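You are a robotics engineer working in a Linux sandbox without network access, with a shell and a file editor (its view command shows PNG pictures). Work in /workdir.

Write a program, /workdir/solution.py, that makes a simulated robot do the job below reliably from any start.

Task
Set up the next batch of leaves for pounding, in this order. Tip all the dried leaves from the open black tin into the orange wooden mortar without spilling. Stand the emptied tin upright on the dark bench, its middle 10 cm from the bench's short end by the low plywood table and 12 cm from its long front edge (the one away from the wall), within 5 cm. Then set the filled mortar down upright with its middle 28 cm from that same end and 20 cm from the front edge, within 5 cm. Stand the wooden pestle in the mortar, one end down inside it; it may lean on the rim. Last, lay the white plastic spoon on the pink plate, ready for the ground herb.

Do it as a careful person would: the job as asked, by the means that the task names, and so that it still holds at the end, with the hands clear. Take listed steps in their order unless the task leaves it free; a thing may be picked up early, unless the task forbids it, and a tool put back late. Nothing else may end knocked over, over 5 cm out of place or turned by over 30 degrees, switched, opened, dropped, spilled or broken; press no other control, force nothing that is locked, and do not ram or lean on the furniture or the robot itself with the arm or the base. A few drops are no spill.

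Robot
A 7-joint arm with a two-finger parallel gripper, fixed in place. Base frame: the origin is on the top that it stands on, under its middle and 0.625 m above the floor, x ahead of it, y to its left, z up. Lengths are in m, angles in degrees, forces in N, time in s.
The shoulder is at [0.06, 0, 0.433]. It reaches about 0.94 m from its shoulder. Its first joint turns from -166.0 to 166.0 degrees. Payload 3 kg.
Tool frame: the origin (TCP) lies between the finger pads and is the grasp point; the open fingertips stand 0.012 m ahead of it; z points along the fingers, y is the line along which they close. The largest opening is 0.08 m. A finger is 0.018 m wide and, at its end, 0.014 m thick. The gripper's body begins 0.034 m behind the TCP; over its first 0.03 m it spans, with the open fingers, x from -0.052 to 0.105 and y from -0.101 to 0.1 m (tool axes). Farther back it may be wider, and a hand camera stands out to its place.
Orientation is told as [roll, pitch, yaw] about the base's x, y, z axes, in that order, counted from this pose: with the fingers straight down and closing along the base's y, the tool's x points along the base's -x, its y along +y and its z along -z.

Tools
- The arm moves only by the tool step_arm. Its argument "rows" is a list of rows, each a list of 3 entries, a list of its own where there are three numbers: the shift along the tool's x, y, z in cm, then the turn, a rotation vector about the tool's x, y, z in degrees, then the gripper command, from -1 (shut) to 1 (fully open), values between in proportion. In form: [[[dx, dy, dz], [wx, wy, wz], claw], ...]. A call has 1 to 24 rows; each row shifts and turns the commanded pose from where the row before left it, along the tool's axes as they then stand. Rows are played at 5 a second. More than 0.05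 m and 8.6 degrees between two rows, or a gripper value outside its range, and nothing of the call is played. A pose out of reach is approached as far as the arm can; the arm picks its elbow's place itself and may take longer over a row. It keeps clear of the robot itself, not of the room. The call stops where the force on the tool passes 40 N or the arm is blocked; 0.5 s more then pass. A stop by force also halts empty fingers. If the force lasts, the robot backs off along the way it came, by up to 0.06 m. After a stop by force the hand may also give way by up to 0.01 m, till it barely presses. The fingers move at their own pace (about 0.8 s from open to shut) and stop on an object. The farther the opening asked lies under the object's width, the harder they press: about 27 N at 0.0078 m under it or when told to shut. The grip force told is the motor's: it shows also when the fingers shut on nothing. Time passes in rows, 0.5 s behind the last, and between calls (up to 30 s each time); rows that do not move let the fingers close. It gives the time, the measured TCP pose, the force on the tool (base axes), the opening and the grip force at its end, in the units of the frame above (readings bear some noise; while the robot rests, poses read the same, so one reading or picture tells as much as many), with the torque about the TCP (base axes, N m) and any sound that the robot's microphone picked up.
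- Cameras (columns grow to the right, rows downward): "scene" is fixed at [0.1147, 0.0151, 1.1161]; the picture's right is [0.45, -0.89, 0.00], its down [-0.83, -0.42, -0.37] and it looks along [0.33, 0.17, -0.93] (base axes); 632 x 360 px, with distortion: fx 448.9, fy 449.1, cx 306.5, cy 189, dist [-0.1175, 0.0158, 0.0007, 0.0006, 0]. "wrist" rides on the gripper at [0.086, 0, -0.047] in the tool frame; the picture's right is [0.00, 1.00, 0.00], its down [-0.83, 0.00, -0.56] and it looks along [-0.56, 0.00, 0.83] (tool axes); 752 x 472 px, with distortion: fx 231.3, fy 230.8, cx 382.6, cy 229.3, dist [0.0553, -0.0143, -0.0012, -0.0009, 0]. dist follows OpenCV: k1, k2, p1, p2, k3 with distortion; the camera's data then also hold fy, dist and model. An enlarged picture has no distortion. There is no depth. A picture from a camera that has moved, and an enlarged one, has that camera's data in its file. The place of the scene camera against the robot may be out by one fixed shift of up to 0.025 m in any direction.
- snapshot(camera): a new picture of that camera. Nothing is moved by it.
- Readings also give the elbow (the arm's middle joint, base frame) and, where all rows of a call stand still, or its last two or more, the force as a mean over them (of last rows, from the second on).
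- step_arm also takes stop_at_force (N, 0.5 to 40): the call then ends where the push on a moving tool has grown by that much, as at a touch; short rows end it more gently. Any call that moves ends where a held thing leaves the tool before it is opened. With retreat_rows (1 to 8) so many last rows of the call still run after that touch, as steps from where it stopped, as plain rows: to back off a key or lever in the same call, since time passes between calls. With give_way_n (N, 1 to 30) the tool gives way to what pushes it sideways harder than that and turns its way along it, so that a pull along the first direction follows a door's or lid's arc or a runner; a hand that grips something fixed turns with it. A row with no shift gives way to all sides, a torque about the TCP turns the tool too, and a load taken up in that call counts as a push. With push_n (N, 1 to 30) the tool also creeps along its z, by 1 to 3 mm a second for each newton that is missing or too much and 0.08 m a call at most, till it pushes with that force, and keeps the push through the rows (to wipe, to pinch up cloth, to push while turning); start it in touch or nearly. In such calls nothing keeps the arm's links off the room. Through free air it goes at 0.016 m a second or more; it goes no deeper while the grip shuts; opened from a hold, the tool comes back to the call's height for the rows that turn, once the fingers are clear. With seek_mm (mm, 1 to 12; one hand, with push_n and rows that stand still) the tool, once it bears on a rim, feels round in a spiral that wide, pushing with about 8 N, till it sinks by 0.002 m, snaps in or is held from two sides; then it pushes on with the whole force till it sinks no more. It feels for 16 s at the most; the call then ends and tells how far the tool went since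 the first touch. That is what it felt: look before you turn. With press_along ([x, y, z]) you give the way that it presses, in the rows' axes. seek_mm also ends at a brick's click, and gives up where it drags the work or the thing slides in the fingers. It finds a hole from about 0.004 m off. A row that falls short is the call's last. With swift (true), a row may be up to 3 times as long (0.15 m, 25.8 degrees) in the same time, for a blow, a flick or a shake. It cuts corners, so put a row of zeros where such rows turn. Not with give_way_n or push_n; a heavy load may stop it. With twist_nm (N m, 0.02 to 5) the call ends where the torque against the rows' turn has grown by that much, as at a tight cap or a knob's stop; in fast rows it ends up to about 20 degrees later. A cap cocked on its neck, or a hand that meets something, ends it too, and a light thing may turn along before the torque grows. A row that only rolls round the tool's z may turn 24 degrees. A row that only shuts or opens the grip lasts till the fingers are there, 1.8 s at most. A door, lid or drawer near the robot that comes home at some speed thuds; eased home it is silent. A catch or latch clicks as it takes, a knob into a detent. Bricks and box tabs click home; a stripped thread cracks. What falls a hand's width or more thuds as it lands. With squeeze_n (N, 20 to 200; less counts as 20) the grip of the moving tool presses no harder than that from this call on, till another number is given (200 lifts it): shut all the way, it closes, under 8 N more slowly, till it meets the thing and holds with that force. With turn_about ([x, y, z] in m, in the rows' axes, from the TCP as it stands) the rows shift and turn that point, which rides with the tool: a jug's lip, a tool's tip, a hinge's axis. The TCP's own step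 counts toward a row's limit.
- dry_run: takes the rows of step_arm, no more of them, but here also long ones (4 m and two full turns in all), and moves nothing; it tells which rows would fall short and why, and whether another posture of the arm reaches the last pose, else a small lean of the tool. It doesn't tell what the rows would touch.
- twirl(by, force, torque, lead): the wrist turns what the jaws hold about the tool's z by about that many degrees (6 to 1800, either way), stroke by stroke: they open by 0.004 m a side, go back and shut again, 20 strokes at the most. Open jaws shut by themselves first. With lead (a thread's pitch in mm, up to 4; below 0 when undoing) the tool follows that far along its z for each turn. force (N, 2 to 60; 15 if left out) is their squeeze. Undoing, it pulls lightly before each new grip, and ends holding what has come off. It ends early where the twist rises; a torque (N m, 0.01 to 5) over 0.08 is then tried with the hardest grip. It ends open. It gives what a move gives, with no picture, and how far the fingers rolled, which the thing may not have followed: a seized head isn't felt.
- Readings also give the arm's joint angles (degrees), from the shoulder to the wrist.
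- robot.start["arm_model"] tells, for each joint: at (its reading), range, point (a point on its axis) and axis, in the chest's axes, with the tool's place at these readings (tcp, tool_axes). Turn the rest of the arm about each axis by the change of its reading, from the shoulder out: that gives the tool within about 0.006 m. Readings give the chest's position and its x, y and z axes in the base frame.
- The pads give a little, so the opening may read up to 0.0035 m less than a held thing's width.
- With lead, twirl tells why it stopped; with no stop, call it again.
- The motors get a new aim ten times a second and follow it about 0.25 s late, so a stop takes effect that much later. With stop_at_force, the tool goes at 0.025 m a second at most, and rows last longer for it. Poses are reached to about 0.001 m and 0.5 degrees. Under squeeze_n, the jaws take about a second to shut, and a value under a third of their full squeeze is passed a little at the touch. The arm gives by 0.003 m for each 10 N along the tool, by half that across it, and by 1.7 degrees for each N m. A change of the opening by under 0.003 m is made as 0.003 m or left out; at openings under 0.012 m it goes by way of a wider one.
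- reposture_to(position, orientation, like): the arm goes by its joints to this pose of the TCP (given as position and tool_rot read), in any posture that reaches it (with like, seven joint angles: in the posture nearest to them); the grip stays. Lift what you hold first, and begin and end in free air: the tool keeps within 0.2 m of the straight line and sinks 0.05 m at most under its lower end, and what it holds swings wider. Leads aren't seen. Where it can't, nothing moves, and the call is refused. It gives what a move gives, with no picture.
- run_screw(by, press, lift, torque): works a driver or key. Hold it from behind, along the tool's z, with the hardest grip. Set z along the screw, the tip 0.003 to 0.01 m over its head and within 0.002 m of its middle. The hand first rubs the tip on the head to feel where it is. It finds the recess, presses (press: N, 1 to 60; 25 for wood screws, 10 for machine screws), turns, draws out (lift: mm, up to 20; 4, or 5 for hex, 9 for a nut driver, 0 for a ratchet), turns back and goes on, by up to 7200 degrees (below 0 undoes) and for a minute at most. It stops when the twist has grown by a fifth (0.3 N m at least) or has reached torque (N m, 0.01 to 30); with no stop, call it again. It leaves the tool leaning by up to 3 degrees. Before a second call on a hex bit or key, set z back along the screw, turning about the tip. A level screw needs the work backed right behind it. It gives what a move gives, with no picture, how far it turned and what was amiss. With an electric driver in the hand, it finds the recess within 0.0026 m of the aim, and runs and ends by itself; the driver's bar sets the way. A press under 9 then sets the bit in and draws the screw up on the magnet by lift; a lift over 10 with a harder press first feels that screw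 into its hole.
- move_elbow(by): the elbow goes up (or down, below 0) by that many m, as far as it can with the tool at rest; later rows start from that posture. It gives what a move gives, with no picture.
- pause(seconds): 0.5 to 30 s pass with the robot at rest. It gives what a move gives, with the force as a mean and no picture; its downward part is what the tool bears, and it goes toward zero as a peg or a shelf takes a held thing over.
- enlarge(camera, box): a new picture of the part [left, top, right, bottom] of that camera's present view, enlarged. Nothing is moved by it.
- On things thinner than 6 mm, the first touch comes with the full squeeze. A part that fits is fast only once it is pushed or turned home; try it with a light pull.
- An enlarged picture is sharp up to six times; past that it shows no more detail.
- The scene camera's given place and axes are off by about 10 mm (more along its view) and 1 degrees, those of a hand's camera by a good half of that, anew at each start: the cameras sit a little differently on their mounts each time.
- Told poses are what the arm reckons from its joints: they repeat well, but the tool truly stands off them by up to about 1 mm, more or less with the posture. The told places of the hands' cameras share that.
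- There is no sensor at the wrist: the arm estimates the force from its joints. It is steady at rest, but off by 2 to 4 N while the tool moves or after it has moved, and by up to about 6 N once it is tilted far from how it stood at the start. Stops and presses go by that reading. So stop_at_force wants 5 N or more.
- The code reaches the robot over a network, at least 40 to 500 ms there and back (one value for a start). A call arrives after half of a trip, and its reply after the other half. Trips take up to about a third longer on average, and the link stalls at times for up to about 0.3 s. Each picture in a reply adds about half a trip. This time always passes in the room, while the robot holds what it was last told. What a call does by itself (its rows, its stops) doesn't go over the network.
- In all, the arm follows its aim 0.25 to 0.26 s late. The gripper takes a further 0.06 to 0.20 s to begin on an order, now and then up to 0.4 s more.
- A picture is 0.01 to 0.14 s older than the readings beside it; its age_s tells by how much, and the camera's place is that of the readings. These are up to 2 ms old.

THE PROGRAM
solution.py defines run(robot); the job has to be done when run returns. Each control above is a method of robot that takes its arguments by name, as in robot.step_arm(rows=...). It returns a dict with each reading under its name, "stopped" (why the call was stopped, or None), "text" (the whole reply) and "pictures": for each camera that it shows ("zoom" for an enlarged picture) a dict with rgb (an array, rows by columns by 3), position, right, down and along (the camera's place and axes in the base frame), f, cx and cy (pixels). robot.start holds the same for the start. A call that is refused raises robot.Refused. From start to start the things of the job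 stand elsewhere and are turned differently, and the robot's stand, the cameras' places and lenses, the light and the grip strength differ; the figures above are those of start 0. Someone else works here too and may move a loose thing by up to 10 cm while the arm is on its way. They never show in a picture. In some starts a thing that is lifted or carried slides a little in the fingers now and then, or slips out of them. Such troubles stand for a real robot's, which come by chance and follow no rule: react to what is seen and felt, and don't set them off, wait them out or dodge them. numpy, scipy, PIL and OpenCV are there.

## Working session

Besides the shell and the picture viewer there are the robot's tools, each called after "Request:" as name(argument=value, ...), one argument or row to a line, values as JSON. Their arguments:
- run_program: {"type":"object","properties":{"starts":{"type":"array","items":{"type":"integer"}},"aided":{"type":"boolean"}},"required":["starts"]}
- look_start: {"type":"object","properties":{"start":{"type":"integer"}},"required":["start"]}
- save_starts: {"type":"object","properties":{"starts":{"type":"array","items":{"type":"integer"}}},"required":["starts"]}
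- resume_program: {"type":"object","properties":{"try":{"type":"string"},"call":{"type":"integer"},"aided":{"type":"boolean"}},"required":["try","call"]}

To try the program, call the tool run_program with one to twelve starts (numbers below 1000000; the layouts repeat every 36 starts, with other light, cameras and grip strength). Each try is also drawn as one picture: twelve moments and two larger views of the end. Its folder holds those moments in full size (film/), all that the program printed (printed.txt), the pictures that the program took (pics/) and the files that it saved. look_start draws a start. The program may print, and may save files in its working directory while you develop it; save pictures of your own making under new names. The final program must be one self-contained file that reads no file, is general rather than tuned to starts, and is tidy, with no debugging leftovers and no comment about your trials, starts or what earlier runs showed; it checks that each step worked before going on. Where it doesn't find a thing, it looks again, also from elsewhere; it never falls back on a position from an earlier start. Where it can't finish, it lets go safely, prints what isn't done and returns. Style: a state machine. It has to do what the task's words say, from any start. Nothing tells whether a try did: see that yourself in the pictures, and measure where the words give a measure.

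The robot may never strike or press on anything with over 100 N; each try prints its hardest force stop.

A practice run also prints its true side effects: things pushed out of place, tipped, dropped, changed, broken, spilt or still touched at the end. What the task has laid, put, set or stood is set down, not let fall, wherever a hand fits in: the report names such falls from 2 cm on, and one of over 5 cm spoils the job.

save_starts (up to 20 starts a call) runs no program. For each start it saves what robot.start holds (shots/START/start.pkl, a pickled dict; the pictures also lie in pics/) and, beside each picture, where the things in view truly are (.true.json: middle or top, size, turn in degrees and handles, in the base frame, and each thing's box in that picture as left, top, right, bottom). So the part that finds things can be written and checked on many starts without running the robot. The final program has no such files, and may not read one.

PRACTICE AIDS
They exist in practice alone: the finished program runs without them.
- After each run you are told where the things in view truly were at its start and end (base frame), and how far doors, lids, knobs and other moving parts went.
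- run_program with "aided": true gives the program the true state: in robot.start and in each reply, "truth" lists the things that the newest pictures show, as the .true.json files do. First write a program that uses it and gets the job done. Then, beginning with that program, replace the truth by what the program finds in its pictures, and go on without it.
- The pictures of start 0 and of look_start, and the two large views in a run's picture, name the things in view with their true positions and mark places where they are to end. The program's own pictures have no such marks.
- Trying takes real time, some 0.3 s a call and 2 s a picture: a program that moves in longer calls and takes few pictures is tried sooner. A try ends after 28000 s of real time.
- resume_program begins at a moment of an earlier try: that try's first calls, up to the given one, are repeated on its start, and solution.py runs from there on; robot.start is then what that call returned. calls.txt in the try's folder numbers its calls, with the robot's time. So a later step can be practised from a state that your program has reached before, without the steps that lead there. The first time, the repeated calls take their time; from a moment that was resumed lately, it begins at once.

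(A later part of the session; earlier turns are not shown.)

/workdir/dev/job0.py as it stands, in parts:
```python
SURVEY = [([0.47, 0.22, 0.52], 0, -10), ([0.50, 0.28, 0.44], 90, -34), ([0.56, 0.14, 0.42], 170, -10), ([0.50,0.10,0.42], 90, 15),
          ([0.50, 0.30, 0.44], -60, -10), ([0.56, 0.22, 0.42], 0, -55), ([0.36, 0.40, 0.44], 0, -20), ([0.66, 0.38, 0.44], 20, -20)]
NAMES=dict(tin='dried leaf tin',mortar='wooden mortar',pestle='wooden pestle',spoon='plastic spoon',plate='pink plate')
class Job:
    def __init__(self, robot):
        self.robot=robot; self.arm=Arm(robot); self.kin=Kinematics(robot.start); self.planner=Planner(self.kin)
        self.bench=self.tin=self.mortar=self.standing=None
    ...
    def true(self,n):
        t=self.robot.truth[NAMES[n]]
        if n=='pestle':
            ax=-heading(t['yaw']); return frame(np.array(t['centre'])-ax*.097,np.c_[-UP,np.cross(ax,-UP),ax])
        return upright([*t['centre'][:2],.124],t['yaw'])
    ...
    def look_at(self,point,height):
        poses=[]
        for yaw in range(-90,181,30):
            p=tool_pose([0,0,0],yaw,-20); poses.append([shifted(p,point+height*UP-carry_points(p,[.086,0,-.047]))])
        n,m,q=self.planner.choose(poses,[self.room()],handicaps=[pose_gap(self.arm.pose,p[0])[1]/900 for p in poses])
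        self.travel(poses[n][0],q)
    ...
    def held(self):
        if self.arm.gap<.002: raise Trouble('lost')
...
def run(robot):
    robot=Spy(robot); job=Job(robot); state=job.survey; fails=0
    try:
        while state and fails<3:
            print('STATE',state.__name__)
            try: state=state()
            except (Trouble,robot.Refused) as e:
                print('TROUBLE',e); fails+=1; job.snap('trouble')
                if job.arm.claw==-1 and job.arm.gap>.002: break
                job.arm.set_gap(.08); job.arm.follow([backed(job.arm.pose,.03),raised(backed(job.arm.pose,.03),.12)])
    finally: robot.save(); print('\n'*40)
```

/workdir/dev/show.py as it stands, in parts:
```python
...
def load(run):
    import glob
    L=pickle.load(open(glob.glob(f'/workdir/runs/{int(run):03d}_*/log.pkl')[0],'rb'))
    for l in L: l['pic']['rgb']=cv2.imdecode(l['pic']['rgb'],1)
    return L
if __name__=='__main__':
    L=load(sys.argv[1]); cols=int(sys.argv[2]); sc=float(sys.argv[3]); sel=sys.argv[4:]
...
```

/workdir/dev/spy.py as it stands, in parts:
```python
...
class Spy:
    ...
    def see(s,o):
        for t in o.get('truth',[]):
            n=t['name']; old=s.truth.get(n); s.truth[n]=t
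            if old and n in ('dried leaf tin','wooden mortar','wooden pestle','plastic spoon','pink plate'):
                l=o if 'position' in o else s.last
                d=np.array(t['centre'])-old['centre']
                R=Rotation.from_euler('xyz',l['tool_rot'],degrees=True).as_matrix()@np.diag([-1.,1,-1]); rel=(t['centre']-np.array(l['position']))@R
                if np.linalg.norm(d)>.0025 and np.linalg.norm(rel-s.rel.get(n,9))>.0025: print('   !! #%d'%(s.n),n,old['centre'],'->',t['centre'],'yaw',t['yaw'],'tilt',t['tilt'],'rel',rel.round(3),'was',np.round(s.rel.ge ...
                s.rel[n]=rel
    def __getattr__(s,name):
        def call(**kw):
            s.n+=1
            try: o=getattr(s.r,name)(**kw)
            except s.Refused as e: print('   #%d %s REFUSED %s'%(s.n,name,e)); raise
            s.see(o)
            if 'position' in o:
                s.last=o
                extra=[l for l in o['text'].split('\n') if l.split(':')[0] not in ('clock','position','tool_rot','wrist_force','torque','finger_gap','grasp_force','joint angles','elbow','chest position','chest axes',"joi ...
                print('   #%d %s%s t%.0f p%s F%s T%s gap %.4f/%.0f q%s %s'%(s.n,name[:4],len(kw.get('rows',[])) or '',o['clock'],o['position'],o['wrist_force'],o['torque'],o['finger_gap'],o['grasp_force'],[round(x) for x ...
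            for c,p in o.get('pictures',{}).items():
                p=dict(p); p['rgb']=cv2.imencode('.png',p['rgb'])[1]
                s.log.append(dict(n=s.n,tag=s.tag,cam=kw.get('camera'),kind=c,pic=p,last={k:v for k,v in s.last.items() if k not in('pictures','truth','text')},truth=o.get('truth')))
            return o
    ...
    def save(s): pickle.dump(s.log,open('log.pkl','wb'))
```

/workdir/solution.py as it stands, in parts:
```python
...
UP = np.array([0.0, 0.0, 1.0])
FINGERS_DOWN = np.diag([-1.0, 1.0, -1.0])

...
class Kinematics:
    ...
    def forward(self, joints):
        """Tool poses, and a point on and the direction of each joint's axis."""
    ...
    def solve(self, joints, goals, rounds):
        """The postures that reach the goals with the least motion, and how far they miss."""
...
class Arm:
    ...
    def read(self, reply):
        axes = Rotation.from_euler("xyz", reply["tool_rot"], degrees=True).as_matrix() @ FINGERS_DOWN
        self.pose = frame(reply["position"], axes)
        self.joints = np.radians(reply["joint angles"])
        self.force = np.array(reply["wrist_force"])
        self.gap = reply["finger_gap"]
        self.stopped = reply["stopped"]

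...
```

```bash
cd /workdir; sed -i 's/(\[0.66, 0.38, 0.44\], 20, -20)/([0.62, 0.34, 0.44], 40, 0)/' dev/job0.py
python3 - <<'E'
s=open('/workdir/dev/job0.py').read()
s=s.replace("    robot=Spy(robot); job=Job(robot)","    import sys; out=sys.stdout; sys.stdout=open('dev.txt','w')\n    robot=Spy(robot); job=Job(robot)").replace("finally: robot.save(); print('\\n'*40)","finally: robot.save(); sys.stdout.close(); sys.stdout=out")
open('/workdir/dev/job0.py','w').write(s)
E
cat src/[0-3]*.py src/60*.py dev/spy.py dev/job0.py > solution.py
cat > dev/mock.py <<'E'
# kinematic stand-in for the robot: no pictures, no physics; things follow the shut hand
import pickle,json,numpy as np,sys
class Mock:
    class Refused(Exception): pass
    def __init__(s,n,ns):
        s.ns=ns; s.start=pickle.load(open(f'/workdir/shots/{n}/start.pkl','rb')); s.K=ns['Kinematics'](s.start); s.q=s.K.at.copy(); s.gap=.08; s.t=0
        s.T={t['name']:t for c in ('scene','wrist') for t in json.load(open(f'/workdir/shots/{n}/pics/000_{c}.true.json'))['things']}
        s.start['truth']=list(s.T.values()); s.held=None
    def pose(s): return s.K.forward(s.q[None])[0][0]
    def reply(s):
        P=s.pose(); ns=s.ns
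        if s.held: s.T[s.held[0]]={**s.T[s.held[0]],'centre':list(ns['carry_points'](P,s.held[1]).round(4))}
        return {'position':P[:3,3].round(4).tolist(),'tool_rot':ns['Rotation'].from_matrix(P[:3,:3]@ns['FINGERS_DOWN']).as_euler('xyz',degrees=True).tolist(),'joint angles':np.degrees(s.q).tolist(),'wrist_force':[0,0,0],'torque':[0,0,0],'finger_gap':s.gap,'grasp_force':0,'stopped':None,'text':'','clock':s.t,'truth':list(s.T.values())}
    def step_arm(s,rows,**kw):
        ns=s.ns; P=s.pose(); assert len(rows)<=24
        for d,w,c in rows:
            assert np.linalg.norm(d)<=5 and np.linalg.norm(w)<=8.6
            P=P@ns['frame'](np.array(d)/100,ns['Rotation'].from_rotvec(w,degrees=True).as_matrix()); s.q=s.K.solve(s.q[None],P[None],4)[0][0]; s.t+=.2
        if c==-1 and not s.held:
            n=min(('dried leaf tin','wooden mortar','wooden pestle','plastic spoon'),key=lambda n:np.linalg.norm(s.T[n]['centre']-P[:3,3])); s.held=(n,ns['carry_points'](np.linalg.inv(P),s.T[n]['centre'])); s.gap=.02
        if c>-1: s.held=None; s.gap=(c+1)*.04
        return s.reply()
    def reposture_to(s,position,orientation,like): s.q=np.radians(like); s.t+=3; return s.reply()
    def snapshot(s,camera):
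        P=s.pose(); R=P[:3,:3]
        return {'pictures':{'wrist':dict(rgb=np.zeros((4,4,3),np.uint8),position=P[:3,3]+R@[.086,0,-.047],right=R[:,1],down=R@[-.83,0,-.56],along=R@[-.56,0,.83],f=231,cx=382,cy=229)}}
    def enlarge(s,camera,box): return s.snapshot(camera)
if __name__=='__main__':
    import os,time; os.chdir('/tmp'); ns={}; exec(open('/workdir/solution.py').read(),ns)
    for n in map(int,sys.argv[1:]):
        t=time.time(); ns['run'](Mock(n,ns)); L=open('dev.txt').read().split('\n')
        print(n,'%.0fs'%(time.time()-t),[l.split()[-1] if l.startswith('plan') else l for l in L if l.startswith(('TROUBLE','plan'))][8:])
E
python3 dev/mock.py $(seq 0 35)
```

```text
0 7s ['0.88', '0.88', '1.0', '0.69', '0.96']
1 7s ['0.88', '0.88', '1.0', '0.69', '1.0']
2 8s ['0.88', '0.88', '1.0', '0.69', '1.0']
3 7s ['0.88', '0.88', '1.0', '0.68', '1.0']
4 7s ['0.88', '0.88', '1.0', '0.69', '1.0']
5 4s ['0.88', '0.88', '1.0', '0.69', '0.93']
6 4s ['0.88', '0.88', '1.0', '0.97', '1.0']
7 6s ['0.88', '0.88', '1.0', '0.68', '0.38']
8 4s ['0.88', '0.88', '1.0', '0.69', '1.0']
9 7s ['0.88', '0.88', '1.0', '0.68', '1.0']
10 7s ['0.88', '0.88', '1.0', '0.69', '1.0']
11 7s ['0.88', '0.88', '1.0', '0.68', '1.0']
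12 7s ['0.88', '0.88', '1.0', '0.69', '1.0']
13 4s ['0.88', '0.88', '1.0', '0.69', '1.0']
14 4s ['0.88', '0.88', '1.0', '0.69', '1.0']
15 4s ['0.88', '0.88', '1.0', '0.68', '1.0']
16 4s ['0.88', '0.88', '1.0', '0.68', '1.0']
17 4s ['0.88', '0.88', '1.0', '0.68', '1.0']
18 4s ['0.88', '0.88', '1.0', '0.69', '1.0']
19 8s ['0.88', '0.88', '1.0', '0.69', '1.0']
20 7s ['0.88', '0.88', '1.0', '0.68', '0.96']
21 6s ['0.88', '0.88', '1.0', '0.68', '1.0']
22 6s ['0.88', '0.88', '1.0', '0.69', '1.0']
23 5s ['0.88', '0.88', '1.0', '0.69', '1.0']
24 6s ['0.88', '0.88', '1.0', '0.68', '1.0']
25 7s ['0.88', '0.88', '1.0', '0.69', '1.0']
26 7s ['0.88', '0.88', '1.0', '0.69', '1.0']
27 7s ['0.88', '0.88', '1.0', '0.69', '1.0']
28 6s ['0.88', '0.88', '1.0', '0.68', '1.0']
29 5s ['0.88', '0.88', '1.0', '0.69', '1.0']
30 5s ['0.88', '0.88', '1.0', '0.68', '1.0']
31 5s ['1.0', '1.0', '0.88', '0.88', '1.0', '0.69', '1.0']
32 5s ['0.88', '0.88', '1.0', '0.68', '1.0']
33 4s ['0.88', '0.88', '1.0', '0.68', '1.0']
34 6s ['0.88', '0.88', '1.0', '0.69', '0.42']
35 5s ['0.88', '0.88', '1.0', '0.69', '1.0']
```

Request:
run_program(
  starts=[5,29,7,19,23,11,34,6],
  aided=true,
)

```text
start 5: the program ran to its end; ended at 215 s after 151 calls; force stops 0; side effects: none; picture: runs/008_start5/film.png
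truly, at the start (base frame, m): dried leaf tin middle [0.539, 0.431, 0.181], turned -79.0 degrees; wooden mortar middle [0.376, 0.154, 0.181], turned 180.0 degrees; bench front strip top [0.88, 0.445, 0.124], turned 180.0 degrees; wooden pestle middle [0.577, 0.137, 0.141], turned -74.0 degrees; plastic spoon middle [0.421, 0.475, 0.126], turned 89.0 degrees; pink plate middle [0.55, -0.075, 0.136], turned 173.0 degrees
truly, at the end (base frame, m): dried leaf tin middle [0.35, 0.455, 0.181], turned -30.0 degrees; wooden mortar middle [0.531, 0.377, 0.18], turned -179.0 degrees; bench front strip top [0.88, 0.445, 0.124], turned 180.0 degrees; wooden pestle middle [0.535, 0.405, 0.234], turned -101.0 degrees; mortar top [0.531, 0.377, 0.15], turned -179.0 degrees; plastic spoon middle [0.551, -0.049, 0.131], turned 0.0 degrees; pink plate middle [0.55, -0.075, 0.136], turned 173.0 degrees; stacked drawstring tea bag middle [0.732, -0.09, 0.204], turned 178.0 degrees; stacked drawstring tea bag middle [0.728, -0.135, 0.202], turned 177.0 degrees; stacked drawstring tea bag middle [0.733, -0.058, 0.18], turned 177.0 degrees; stacked drawstring tea bag middle [0.768, -0.059, 0.188], turned 172.0 degrees; sealed sachet middle [0.719, 0.035, 0.172], turned 176.0 degrees; sealed sachet middle [0.723, 0.034, 0.171], turned 176.0 degrees; sealed sachet middle [0.728, 0.034, 0.172], turned 176.0 degrees; sealed sachet middle [0.732, 0.033, 0.172], turned 176.0 degrees; sealed sachet middle [0.737, 0.037, 0.172], turned 176.0 degrees
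truly, parts that move: sealer jaw turns from 15 (shut) to 0 (open) degrees: 14.7 at the start, 14.7 to 14.7 on the way, 14.7 at the end; scale power key slides from 0 (shut) to 1 (open) mm: -0 at the start, -0 to -0 on the way, -0 at the end; scale tare key slides from 0 (shut) to 1 (open) mm: -0 at the start, -0 to -0 on the way, -0 at the end; sealer power key slides from 0 (shut) to 2 (open) mm: -0 at the start, -0 to -0 on the way, -0 at the end

start 29: the program ran to its end; ended at 200 s after 150 calls; force stops 0; side effects: none; picture: runs/008_start29/film.png
truly, at the start (base frame, m): dried leaf tin middle [0.328, 0.348, 0.181], turned 0.0 degrees; wooden mortar middle [0.376, 0.154, 0.181], turned 180.0 degrees; bench front strip top [0.88, 0.445, 0.124], turned 180.0 degrees; wooden pestle middle [0.577, 0.137, 0.141], turned -74.0 degrees; mortar top [0.376, 0.154, 0.151], turned 180.0 degrees; plastic spoon middle [0.391, 0.28, 0.126], turned 180.0 degrees; pink plate middle [0.55, -0.075, 0.136], turned 173.0 degrees; scale power key middle [0.435, 0.058, 0.137], slid to -0.0 (shut 0.0, open 0.001); scale tare key middle [0.399, 0.053, 0.137], slid to -0.0 (shut 0.0, open 0.001); pocket scale middle [0.42, 0.032, 0.132], turned -173.0 degrees; sealer jaw middle [0.351, 0.043, 0.135], turned to 14.7 degrees (shut 15.0, open 0.0); filter bag pack middle [0.396, -0.072, 0.129], turned 168.0 degrees; heat sealer middle [0.319, 0.052, 0.135], turned -66.0 degrees; sealer power key middle [0.298, 0.082, 0.145], slid to -0.0 (shut 0.0, open 0.002); stacked drawstring tea bag middle [0.732, -0.09, 0.204], turned 178.0 degrees; stacked drawstring tea bag middle [0.728, -0.135, 0.202], turned 177.0 degrees
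truly, at the end (base frame, m): dried leaf tin middle [0.35, 0.456, 0.181], turned -35.0 degrees; wooden mortar middle [0.531, 0.377, 0.18], turned -179.0 degrees; bench front strip top [0.88, 0.445, 0.124], turned 180.0 degrees; wooden pestle middle [0.534, 0.403, 0.232], turned -91.0 degrees; mortar top [0.531, 0.377, 0.15], turned -179.0 degrees; plastic spoon middle [0.552, -0.05, 0.131], turned 0.0 degrees; pink plate middle [0.551, -0.075, 0.136], turned 173.0 degrees; stacked drawstring tea bag middle [0.732, -0.09, 0.204], turned 178.0 degrees; stacked drawstring tea bag middle [0.728, -0.135, 0.202], turned 177.0 degrees; stacked drawstring tea bag middle [0.733, -0.058, 0.18], turned 177.0 degrees; stacked drawstring tea bag middle [0.768, -0.059, 0.188], turned 172.0 degrees; sealed sachet middle [0.719, 0.035, 0.172], turned 176.0 degrees; sealed sachet middle [0.723, 0.034, 0.171], turned 176.0 degrees; sealed sachet middle [0.728, 0.034, 0.172], turned 176.0 degrees; sealed sachet middle [0.732, 0.033, 0.172], turned 176.0 degrees; sealed sachet middle [0.737, 0.037, 0.172], turned 176.0 degrees
truly, parts that move: scale power key slides from 0 (shut) to 1 (open) mm: -0 at the start, -0 to -0 on the way, -0 at the end; scale tare key slides from 0 (shut) to 1 (open) mm: -0 at the start, -0 to -0 on the way, -0 at the end; sealer jaw turns from 15 (shut) to 0 (open) degrees: 14.7 at the start, 14.7 to 14.7 on the way, 14.7 at the end; sealer power key slides from 0 (shut) to 2 (open) mm: -0 at the start, -0 to -0 on the way, -0 at the end

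start 7: the program ran to its end; ended at 190 s after 145 calls; force stops 0; side effects: spoon is still touched; carton is still touched; picture: runs/008_start7/film.png
truly, at the start (base frame, m): dried leaf tin middle [0.64, 0.436, 0.181], turned -116.0 degrees; wooden mortar middle [0.376, 0.154, 0.181], turned 180.0 degrees; bench front strip top [0.88, 0.445, 0.124], turned 180.0 degrees; wooden pestle middle [0.577, 0.137, 0.141], turned -74.0 degrees; mortar top [0.376, 0.154, 0.151], turned 180.0 degrees; plastic spoon middle [0.437, 0.343, 0.126], turned -92.0 degrees; pink plate middle [0.55, -0.075, 0.136], turned 173.0 degrees
truly, at the end (base frame, m): dried leaf tin middle [0.351, 0.456, 0.181], turned -15.0 degrees; wooden mortar middle [0.531, 0.379, 0.18], turned -180.0 degrees; bench front strip top [0.88, 0.445, 0.124], turned 180.0 degrees; wooden pestle middle [0.536, 0.405, 0.233], turned -87.0 degrees; plastic spoon middle [0.556, -0.049, 0.157], turned 0.0 degrees; pink plate middle [0.55, -0.075, 0.136], turned 173.0 degrees; stacked drawstring tea bag middle [0.735, -0.09, 0.204], turned 178.0 degrees; sealed sachet middle [0.721, 0.035, 0.172], turned 176.0 degrees; sealed sachet middle [0.729, 0.033, 0.171], turned 176.0 degrees; sealed sachet middle [0.734, 0.033, 0.172], turned 176.0 degrees; stacked drawstring tea bag middle [0.732, -0.135, 0.202], turned 177.0 degrees; sealed sachet middle [0.739, 0.037, 0.172], turned 176.0 degrees; sealed sachet middle [0.747, 0.037, 0.172], turned 176.0 degrees; stacked drawstring tea bag middle [0.771, -0.059, 0.188], turned 172.0 degrees; sealed sachet middle [0.756, 0.035, 0.172], turned 176.0 degrees; sealed sachet middle [0.764, 0.035, 0.172], turned 176.0 degrees
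truly, parts that move: scale tare key slides from 0 (shut) to 1 (open) mm: -0 at the start, -0 to -0 on the way, -0 at the end; sealer jaw turns from 15 (shut) to 0 (open) degrees: 14.7 at the start, 14.7 to 14.7 on the way, 14.7 at the end; scale power key slides from 0 (shut) to 1 (open) mm: -0 at the start, -0 to -0 on the way, -0 at the end; sealer power key slides from 0 (shut) to 2 (open) mm: -0 at the start, -0 to -0 on the way, -0 at the end

start 19: the program ran to its end; ended at 193 s after 150 calls; force stops 0; side effects: none; picture: runs/008_start19/film.png
truly, at the start (base frame, m): dried leaf tin middle [0.645, 0.472, 0.181], turned -6.0 degrees; wooden mortar middle [0.455, 0.17, 0.181], turned 88.0 degrees; bench front strip top [0.88, 0.445, 0.124], turned 180.0 degrees; wooden pestle middle [0.577, 0.137, 0.141], turned -74.0 degrees; mortar top [0.455, 0.17, 0.151], turned 88.0 degrees; plastic spoon middle [0.393, 0.302, 0.126], turned -38.0 degrees; pink plate middle [0.55, -0.075, 0.136], turned 173.0 degrees
truly, at the end (base frame, m): dried leaf tin middle [0.343, 0.459, 0.181], turned 60.0 degrees; wooden mortar middle [0.542, 0.376, 0.18], turned 88.0 degrees; bench front strip top [0.88, 0.445, 0.124], turned 180.0 degrees; wooden pestle middle [0.543, 0.409, 0.241], turned -88.0 degrees; mortar top [0.542, 0.376, 0.15], turned 88.0 degrees; plastic spoon middle [0.55, -0.05, 0.131], turned -180.0 degrees; pink plate middle [0.55, -0.075, 0.136], turned 173.0 degrees; stacked drawstring tea bag middle [0.732, -0.09, 0.204], turned 178.0 degrees; stacked drawstring tea bag middle [0.728, -0.135, 0.202], turned 177.0 degrees; stacked drawstring tea bag middle [0.733, -0.058, 0.18], turned 177.0 degrees; stacked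 drawstring tea bag middle [0.768, -0.059, 0.188], turned 172.0 degrees; sealed sachet middle [0.719, 0.035, 0.172], turned 176.0 degrees; sealed sachet middle [0.723, 0.034, 0.171], turned 176.0 degrees; sealed sachet middle [0.728, 0.034, 0.172], turned 176.0 degrees; sealed sachet middle [0.732, 0.033, 0.172], turned 176.0 degrees; sealed sachet middle [0.737, 0.037, 0.172], turned 176.0 degrees
truly, parts that move: sealer jaw turns from 15 (shut) to 0 (open) degrees: 14.7 at the start, 14.7 to 14.7 on the way, 14.7 at the end; scale power key slides from 0 (shut) to 1 (open) mm: -0 at the start, -0 to -0 on the way, -0 at the end; scale tare key slides from 0 (shut) to 1 (open) mm: -0 at the start, -0 to -0 on the way, -0 at the end; sealer power key slides from 0 (shut) to 2 (open) mm: -0 at the start, -0 to -0 on the way, -0 at the end

start 23: the program ran to its end; ended at 206 s after 151 calls; force stops 0; side effects: none; picture: runs/008_start23/film.png
truly, at the start (base frame, m): dried leaf tin middle [0.55, 0.31, 0.181], turned 180.0 degrees; wooden mortar middle [0.376, 0.154, 0.181], turned 180.0 degrees; bench front strip top [0.88, 0.445, 0.124], turned 180.0 degrees; wooden pestle middle [0.577, 0.137, 0.141], turned -74.0 degrees; mortar top [0.376, 0.154, 0.151], turned 180.0 degrees; plastic spoon middle [0.348, 0.349, 0.126], turned -43.0 degrees; pink plate middle [0.55, -0.075, 0.136], turned 173.0 degrees
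truly, at the end (base frame, m): dried leaf tin middle [0.349, 0.466, 0.181], turned -124.0 degrees; wooden mortar middle [0.531, 0.378, 0.18], turned -180.0 degrees; bench front strip top [0.88, 0.445, 0.124], turned 180.0 degrees; wooden pestle middle [0.558, 0.358, 0.241], turned 150.0 degrees; mortar top [0.531, 0.378, 0.15], turned -180.0 degrees; plastic spoon middle [0.551, -0.05, 0.131], turned 0.0 degrees; pink plate middle [0.55, -0.075, 0.136], turned 173.0 degrees; stacked drawstring tea bag middle [0.732, -0.09, 0.204], turned 178.0 degrees; stacked drawstring tea bag middle [0.728, -0.135, 0.202], turned 177.0 degrees; stacked drawstring tea bag middle [0.733, -0.058, 0.18], turned 177.0 degrees; stacked drawstring tea bag middle [0.768, -0.059, 0.188], turned 172.0 degrees; sealed sachet middle [0.719, 0.035, 0.172], turned 176.0 degrees; sealed sachet middle [0.723, 0.034, 0.171], turned 176.0 degrees; sealed sachet middle [0.728, 0.034, 0.172], turned 176.0 degrees; sealed sachet middle [0.732, 0.033, 0.172], turned 176.0 degrees; sealed sachet middle [0.737, 0.037, 0.172], turned 176.0 degrees
truly, parts that move: sealer jaw turns from 15 (shut) to 0 (open) degrees: 14.7 at the start, 14.7 to 14.7 on the way, 14.7 at the end; scale power key slides from 0 (shut) to 1 (open) mm: -0 at the start, -0 to -0 on the way, -0 at the end; scale tare key slides from 0 (shut) to 1 (open) mm: -0 at the start, -0 to -0 on the way, -0 at the end; sealer power key slides from 0 (shut) to 2 (open) mm: -0 at the start, -0 to -0 on the way, -0 at the end

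start 11: the program ran to its end; ended at 264 s after 152 calls; force stops 0; side effects: none; picture: runs/008_start11/film.png
truly, at the start (base frame, m): dried leaf tin middle [0.731, 0.374, 0.181], turned 128.0 degrees; wooden mortar middle [0.376, 0.154, 0.181], turned 180.0 degrees; bench front strip top [0.88, 0.445, 0.124], turned 180.0 degrees; wooden pestle middle [0.577, 0.137, 0.141], turned -74.0 degrees; mortar top [0.376, 0.154, 0.151], turned 180.0 degrees; plastic spoon middle [0.418, 0.311, 0.126], turned -90.0 degrees; pink plate middle [0.55, -0.075, 0.136], turned 173.0 degrees; pocket scale middle [0.42, 0.032, 0.132], turned -173.0 degrees; filter bag pack middle [0.396, -0.072, 0.129], turned 168.0 degrees; scale tare key middle [0.399, 0.053, 0.137], slid to -0.0 (shut 0.0, open 0.001); sealer jaw middle [0.351, 0.043, 0.135], turned to 14.7 degrees (shut 15.0, open 0.0)
truly, at the end (base frame, m): dried leaf tin middle [0.351, 0.455, 0.181], turned -80.0 degrees; wooden mortar middle [0.531, 0.377, 0.18], turned 180.0 degrees; wooden pestle middle [0.537, 0.406, 0.235], turned -90.0 degrees; mortar top [0.531, 0.377, 0.15], turned 180.0 degrees; plastic spoon middle [0.551, -0.05, 0.131], turned -180.0 degrees; pink plate middle [0.55, -0.075, 0.136], turned 173.0 degrees; stacked drawstring tea bag middle [0.732, -0.09, 0.204], turned 178.0 degrees; stacked drawstring tea bag middle [0.728, -0.135, 0.202], turned 177.0 degrees; stacked drawstring tea bag middle [0.733, -0.058, 0.18], turned 177.0 degrees; stacked drawstring tea bag middle [0.728, -0.134, 0.195], turned 177.0 degrees; stacked drawstring tea bag middle [0.728, -0.134, 0.187], turned 174.0 degrees; stacked drawstring tea bag middle [0.728, -0.134, 0.179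], turned 177.0 degrees; stacked drawstring tea bag middle [0.768, -0.059, 0.188], turned 172.0 degrees; sealed sachet middle [0.715, 0.035, 0.171], turned 176.0 degrees; sealed sachet middle [0.719, 0.035, 0.172], turned 176.0 degrees; sealed sachet middle [0.723, 0.034, 0.171], turned 176.0 degrees
truly, parts that move: scale tare key slides from 0 (shut) to 1 (open) mm: -0 at the start, -0 to -0 on the way, -0 at the end; sealer jaw turns from 15 (shut) to 0 (open) degrees: 14.7 at the start, 14.7 to 14.7 on the way, 14.7 at the end; sealer power key slides from 0 (shut) to 2 (open) mm: -0 at the start, -0 to -0 on the way, -0 at the end; scale power key slides from 0 (shut) to 1 (open) mm: -0 at the start, -0 to -0 on the way, -0 at the end

start 34: the program ran to its end; ended at 241 s after 145 calls; force stops 0; side effects: spoon is still touched; carton is still touched; picture: runs/008_start34/film.png
truly, at the start (base frame, m): dried leaf tin middle [0.644, 0.328, 0.181], turned 176.0 degrees; wooden mortar middle [0.376, 0.154, 0.181], turned 180.0 degrees; bench front strip top [0.88, 0.445, 0.124], turned 180.0 degrees; wooden pestle middle [0.577, 0.137, 0.141], turned -74.0 degrees; mortar top [0.376, 0.154, 0.151], turned 180.0 degrees; plastic spoon middle [0.43, 0.358, 0.126], turned -101.0 degrees; pink plate middle [0.55, -0.075, 0.136], turned 173.0 degrees; scale power key middle [0.435, 0.058, 0.137], slid to -0.0 (shut 0.0, open 0.001); pocket scale middle [0.42, 0.032, 0.132], turned -173.0 degrees; scale tare key middle [0.399, 0.053, 0.137], slid to -0.0 (shut 0.0, open 0.001); stacked drawstring tea bag middle [0.732, -0.09, 0.204], turned 178.0 degrees; sealed sachet middle [0.715, 0.035, 0.171], turned 176.0 degrees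; sealed sachet middle [0.719, 0.035, 0.172], turned 176.0 degrees; stacked drawstring tea bag middle [0.733, -0.058, 0.18], turned 177.0 degrees; sealed sachet middle [0.723, 0.034, 0.171], turned 176.0 degrees; stacked drawstring tea bag middle [0.728, -0.135, 0.202], turned 177.0 degrees
truly, at the end (base frame, m): dried leaf tin middle [0.348, 0.455, 0.181], turned -105.0 degrees; wooden mortar middle [0.532, 0.377, 0.18], turned -180.0 degrees; wooden pestle middle [0.537, 0.407, 0.237], turned -96.0 degrees; plastic spoon middle [0.554, -0.05, 0.158], turned 0.0 degrees; pink plate middle [0.55, -0.075, 0.136], turned 173.0 degrees; stacked drawstring tea bag middle [0.737, -0.058, 0.18], turned 177.0 degrees; stacked drawstring tea bag middle [0.735, -0.09, 0.204], turned 177.0 degrees; sealed sachet middle [0.717, 0.035, 0.171], turned 176.0 degrees; sealed sachet middle [0.721, 0.035, 0.172], turned 176.0 degrees; sealed sachet middle [0.725, 0.034, 0.171], turned 176.0 degrees; sealed sachet middle [0.729, 0.033, 0.171], turned 176.0 degrees; stacked drawstring tea bag middle [0.731, -0.135, 0.202], turned 177.0 degrees; sealed sachet middle [0.734, 0.033, 0.172], turned 176.0 degrees; sealed sachet middle [0.739, 0.037, 0.172], turned 176.0 degrees; sealed sachet middle [0.743, 0.036, 0.171], turned 176.0 degrees; sealed sachet middle [0.747, 0.037, 0.172], turned 176.0 degrees
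truly, parts that move: scale power key slides from 0 (shut) to 1 (open) mm: -0 at the start, -0 to -0 on the way, -0 at the end; scale tare key slides from 0 (shut) to 1 (open) mm: -0 at the start, -0 to -0 on the way, -0 at the end; sealer jaw turns from 15 (shut) to 0 (open) degrees: 14.7 at the start, 14.7 to 14.7 on the way, 14.7 at the end; sealer power key slides from 0 (shut) to 2 (open) mm: -0 at the start, -0 to -0 on the way, -0 at the end

start 6: the program ran to its end; ended at 233 s after 150 calls; force stops 0; side effects: none; picture: runs/008_start6/film.png
truly, at the start (base frame, m): dried leaf tin middle [0.467, 0.53, 0.181], turned 76.0 degrees; wooden mortar middle [0.376, 0.154, 0.181], turned 180.0 degrees; bench front strip top [0.88, 0.445, 0.124], turned 180.0 degrees; wooden pestle middle [0.577, 0.137, 0.141], turned -74.0 degrees; plastic spoon middle [0.414, 0.31, 0.126], turned 72.0 degrees; pink plate middle [0.55, -0.075, 0.136], turned 173.0 degrees
truly, at the end (base frame, m): dried leaf tin middle [0.351, 0.455, 0.181], turned 176.0 degrees; wooden mortar middle [0.536, 0.387, 0.18], turned -180.0 degrees; bench front strip top [0.88, 0.445, 0.124], turned 180.0 degrees; wooden pestle middle [0.538, 0.417, 0.236], turned -93.0 degrees; mortar top [0.536, 0.387, 0.15], turned -180.0 degrees; plastic spoon middle [0.55, -0.05, 0.131], turned 0.0 degrees; pink plate middle [0.551, -0.075, 0.136], turned 173.0 degrees; stacked drawstring tea bag middle [0.732, -0.09, 0.204], turned 178.0 degrees; stacked drawstring tea bag middle [0.728, -0.134, 0.202], turned 177.0 degrees; stacked drawstring tea bag middle [0.728, -0.133, 0.195], turned 177.0 degrees; stacked drawstring tea bag middle [0.733, -0.058, 0.18], turned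 177.0 degrees; stacked drawstring tea bag middle [0.728, -0.133, 0.187], turned 174.0 degrees; stacked drawstring tea bag middle [0.733, -0.058, 0.172], turned 176.0 degrees; stacked drawstring tea bag middle [0.728, -0.133, 0.179], turned 177.0 degrees; stacked drawstring tea bag middle [0.768, -0.059, 0.188], turned 172.0 degrees; sealed sachet middle [0.715, 0.035, 0.171], turned 176.0 degrees
truly, parts that move: sealer jaw turns from 15 (shut) to 0 (open) degrees: 14.7 at the start, 14.7 to 14.7 on the way, 14.7 at the end; scale power key slides from 0 (shut) to 1 (open) mm: -0 at the start, -0 to -0 on the way, -0 at the end; scale tare key slides from 0 (shut) to 1 (open) mm: -0 at the start, -0 to -0 on the way, -0 at the end; sealer power key slides from 0 (shut) to 2 (open) mm: -0 at the start, -0 to -0 on the way, -0 at the end
```

```bash
cd /workdir && ls -la . src dev runs && cat src/00_head.py src/10_geom.py
```

```text
.:
total 68
drwxr-xr-x  8 agent agent  4096 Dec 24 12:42 .
drwxr-xr-x 22 root  root   4096 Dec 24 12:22 ..
drwxr-xr-x  2 agent agent  4096 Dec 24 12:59 dev
drwxr-xr-x  2 agent agent  4096 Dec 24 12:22 pics
drwxr-xr-x 16 agent agent  4096 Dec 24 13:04 runs
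drwxr-xr-x 42 agent agent  4096 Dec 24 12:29 shots
-rw-r--r--  1 agent agent 31998 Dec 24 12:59 solution.py
drwxr-xr-x  2 agent agent  4096 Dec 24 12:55 src
drwxr-xr-x  3 agent agent  4096 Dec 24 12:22 start0

dev:
total 5564
drwxr-xr-x 2 agent agent    4096 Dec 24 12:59 .
drwxr-xr-x 8 agent agent    4096 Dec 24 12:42 ..
-rw-r--r-- 1 agent agent    2525 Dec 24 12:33 ba.py
-rw-r--r-- 1 agent agent    1792 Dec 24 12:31 base.py
-rw-r--r-- 1 agent agent   11132 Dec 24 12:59 job0.py
-rw-r--r-- 1 agent agent    1641 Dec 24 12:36 kin.py
-rw-r--r-- 1 agent agent 2544802 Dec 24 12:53 m1.png
-rw-r--r-- 1 agent agent 3078146 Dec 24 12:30 m2.png
-rw-r--r-- 1 agent agent    2500 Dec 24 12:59 mock.py
-rw-r--r-- 1 agent agent     770 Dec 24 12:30 mont.py
-rw-r--r-- 1 agent agent     833 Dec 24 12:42 pour_study.py
-rw-r--r-- 1 agent agent     605 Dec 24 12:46 show.py
-rw-r--r-- 1 agent agent     604 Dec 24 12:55 spots.py
-rw-r--r-- 1 agent agent    2147 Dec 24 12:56 spy.py
-rw-r--r-- 1 agent agent    7066 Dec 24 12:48 t1.py
-rw-r--r-- 1 agent agent    1121 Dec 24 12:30 tab.py

runs:
total 64
drwxr-xr-x 16 agent agent 4096 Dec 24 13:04 .
drwxr-xr-x  8 agent agent 4096 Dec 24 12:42 ..
drwxr-xr-x  4 agent agent 4096 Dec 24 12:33 003_start0
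drwxr-xr-x  4 agent agent 4096 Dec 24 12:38 004_start7
drwxr-xr-x  4 agent agent 4096 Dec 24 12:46 005_start16
drwxr-xr-x  4 agent agent 4096 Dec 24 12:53 006_start4
drwxr-xr-x  4 agent agent 4096 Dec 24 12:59 007_start29
drwxr-xr-x  4 agent agent 4096 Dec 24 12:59 007_start5
drwxr-xr-x  4 agent agent 4096 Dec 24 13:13 008_start11
drwxr-xr-x  4 agent agent 4096 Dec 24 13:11 008_start19
drwxr-xr-x  4 agent agent 4096 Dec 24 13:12 008_start23
drwxr-xr-x  4 agent agent 4096 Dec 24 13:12 008_start29
drwxr-xr-x  4 agent agent 4096 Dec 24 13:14 008_start34
drwxr-xr-x  4 agent agent 4096 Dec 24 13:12 008_start5
drwxr-xr-x  4 agent agent 4096 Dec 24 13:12 008_start6
drwxr-xr-x  4 agent agent 4096 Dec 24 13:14 008_start7

src:
total 36
drwxr-xr-x 2 agent agent 4096 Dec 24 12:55 .
drwxr-xr-x 8 agent agent 4096 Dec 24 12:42 ..
-rw-r--r-- 1 agent agent  811 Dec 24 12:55 00_head.py
-rw-r--r-- 1 agent agent 2284 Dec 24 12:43 10_geom.py
-rw-r--r-- 1 agent agent 9283 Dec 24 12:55 20_kin.py
-rw-r--r-- 1 agent agent 2733 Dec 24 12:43 30_arm.py
-rw-r--r-- 1 agent agent 3608 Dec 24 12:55 60_moves.py
import cv2
import numpy as np
from scipy.optimize import least_squares
from scipy.spatial.transform import Rotation

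# The goals in the bench's frame: from the short end, and (below 0) in from the front edge.
TIN_GOAL = np.array([0.10, -0.12, 0.0])
MORTAR_GOAL = np.array([0.28, -0.20, 0.0])

# Sizes of the things (m).
TIN_HALF, TIN_CORNER, TIN_REACH, TIN_HEIGHT = 0.037, 0.012, 0.047, 0.113
MORTAR_RADIUS, MORTAR_MOUTH, MORTAR_HEIGHT, MORTAR_FLOOR = 0.061, 0.049, 0.111, 0.026
PESTLE_LENGTH, PESTLE_RADIUS = 0.194, 0.0165
SPOON_LENGTH = 0.135
PLATE_RADIUS, PLATE_HEIGHT = 0.113, 0.022

# The robot's own mount, and the room as seen from the bench's front edge.
TRUNK = np.array([0.06, 0.0, 0.0])
POLE = np.array([-0.13, 0.17, 0.0])
WALL_BEHIND_FRONT, CLUTTER_BEHIND_FRONT, CLUTTER_HEIGHT = 0.78, 0.49, 0.11


# ---------------------------------------------------------------- geometry

UP = np.array([0.0, 0.0, 1.0])
FINGERS_DOWN = np.diag([-1.0, 1.0, -1.0])


def heading(degrees):
    """The level unit vector at this angle from the base's x."""
    return np.array([np.cos(np.radians(degrees)), np.sin(np.radians(degrees)), 0.0])


def bearing(vector):
    return np.degrees(np.arctan2(vector[1], vector[0]))


def wrap(degrees, period=360.0):
    return (degrees + period / 2) % period - period / 2


def frame(position=(0.0, 0.0, 0.0), axes=np.eye(3)):
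    pose = np.eye(4)
    pose[:3, :3], pose[:3, 3] = axes, position
    return pose


def turn(axis, degrees):
    return Rotation.from_rotvec(np.radians(degrees) * np.asarray(axis, float)).as_matrix()


def upright(position, yaw=0.0):
    return frame(position, turn(UP, yaw))


def tool_pose(position, yaw=0.0, lean=0.0):
    """Fingers down, the camera on the side away from yaw; lean swings the fingers toward yaw."""
    return frame(position, turn(UP, yaw) @ turn([0, 1, 0], -lean) @ FINGERS_DOWN)


def shifted(pose, shift):
    return frame(pose[:3, 3] + shift, pose[:3, :3])


def carry_points(pose, points):
    return np.asarray(points, float) @ pose[:3, :3].T + pose[:3, 3]


def blend(first, last, share):
    spin = Rotation.from_matrix(first[:3, :3].T @ last[:3, :3]).as_rotvec()
    return frame(first[:3, 3] + share * (last[:3, 3] - first[:3, 3]),
                 first[:3, :3] @ Rotation.from_rotvec(share * spin).as_matrix())


def between(first, last, steps):
    """Poses along the straight way from first (left out) to last."""
    return [blend(first, last, k / steps) for k in range(1, steps + 1)]


def pose_gap(first, last):
    """The distance (m) and the angle (degrees) between two poses."""
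    cosine = (np.trace(first[:3, :3].T @ last[:3, :3]) - 1) / 2
    return np.linalg.norm(last[:3, 3] - first[:3, 3]), np.degrees(np.arccos(np.clip(cosine, -1, 1)))


def swing(first, last, yaw, steps):
    """Poses from first to last that turn about the vertical by yaw degrees on the way."""
    untwisted = frame(last[:3, 3], turn(UP, -yaw) @ last[:3, :3])
    return [frame(pose[:3, 3], turn(UP, yaw * (k + 1) / steps) @ pose[:3, :3])
            for k, pose in enumerate(between(first, untwisted, steps))]
```

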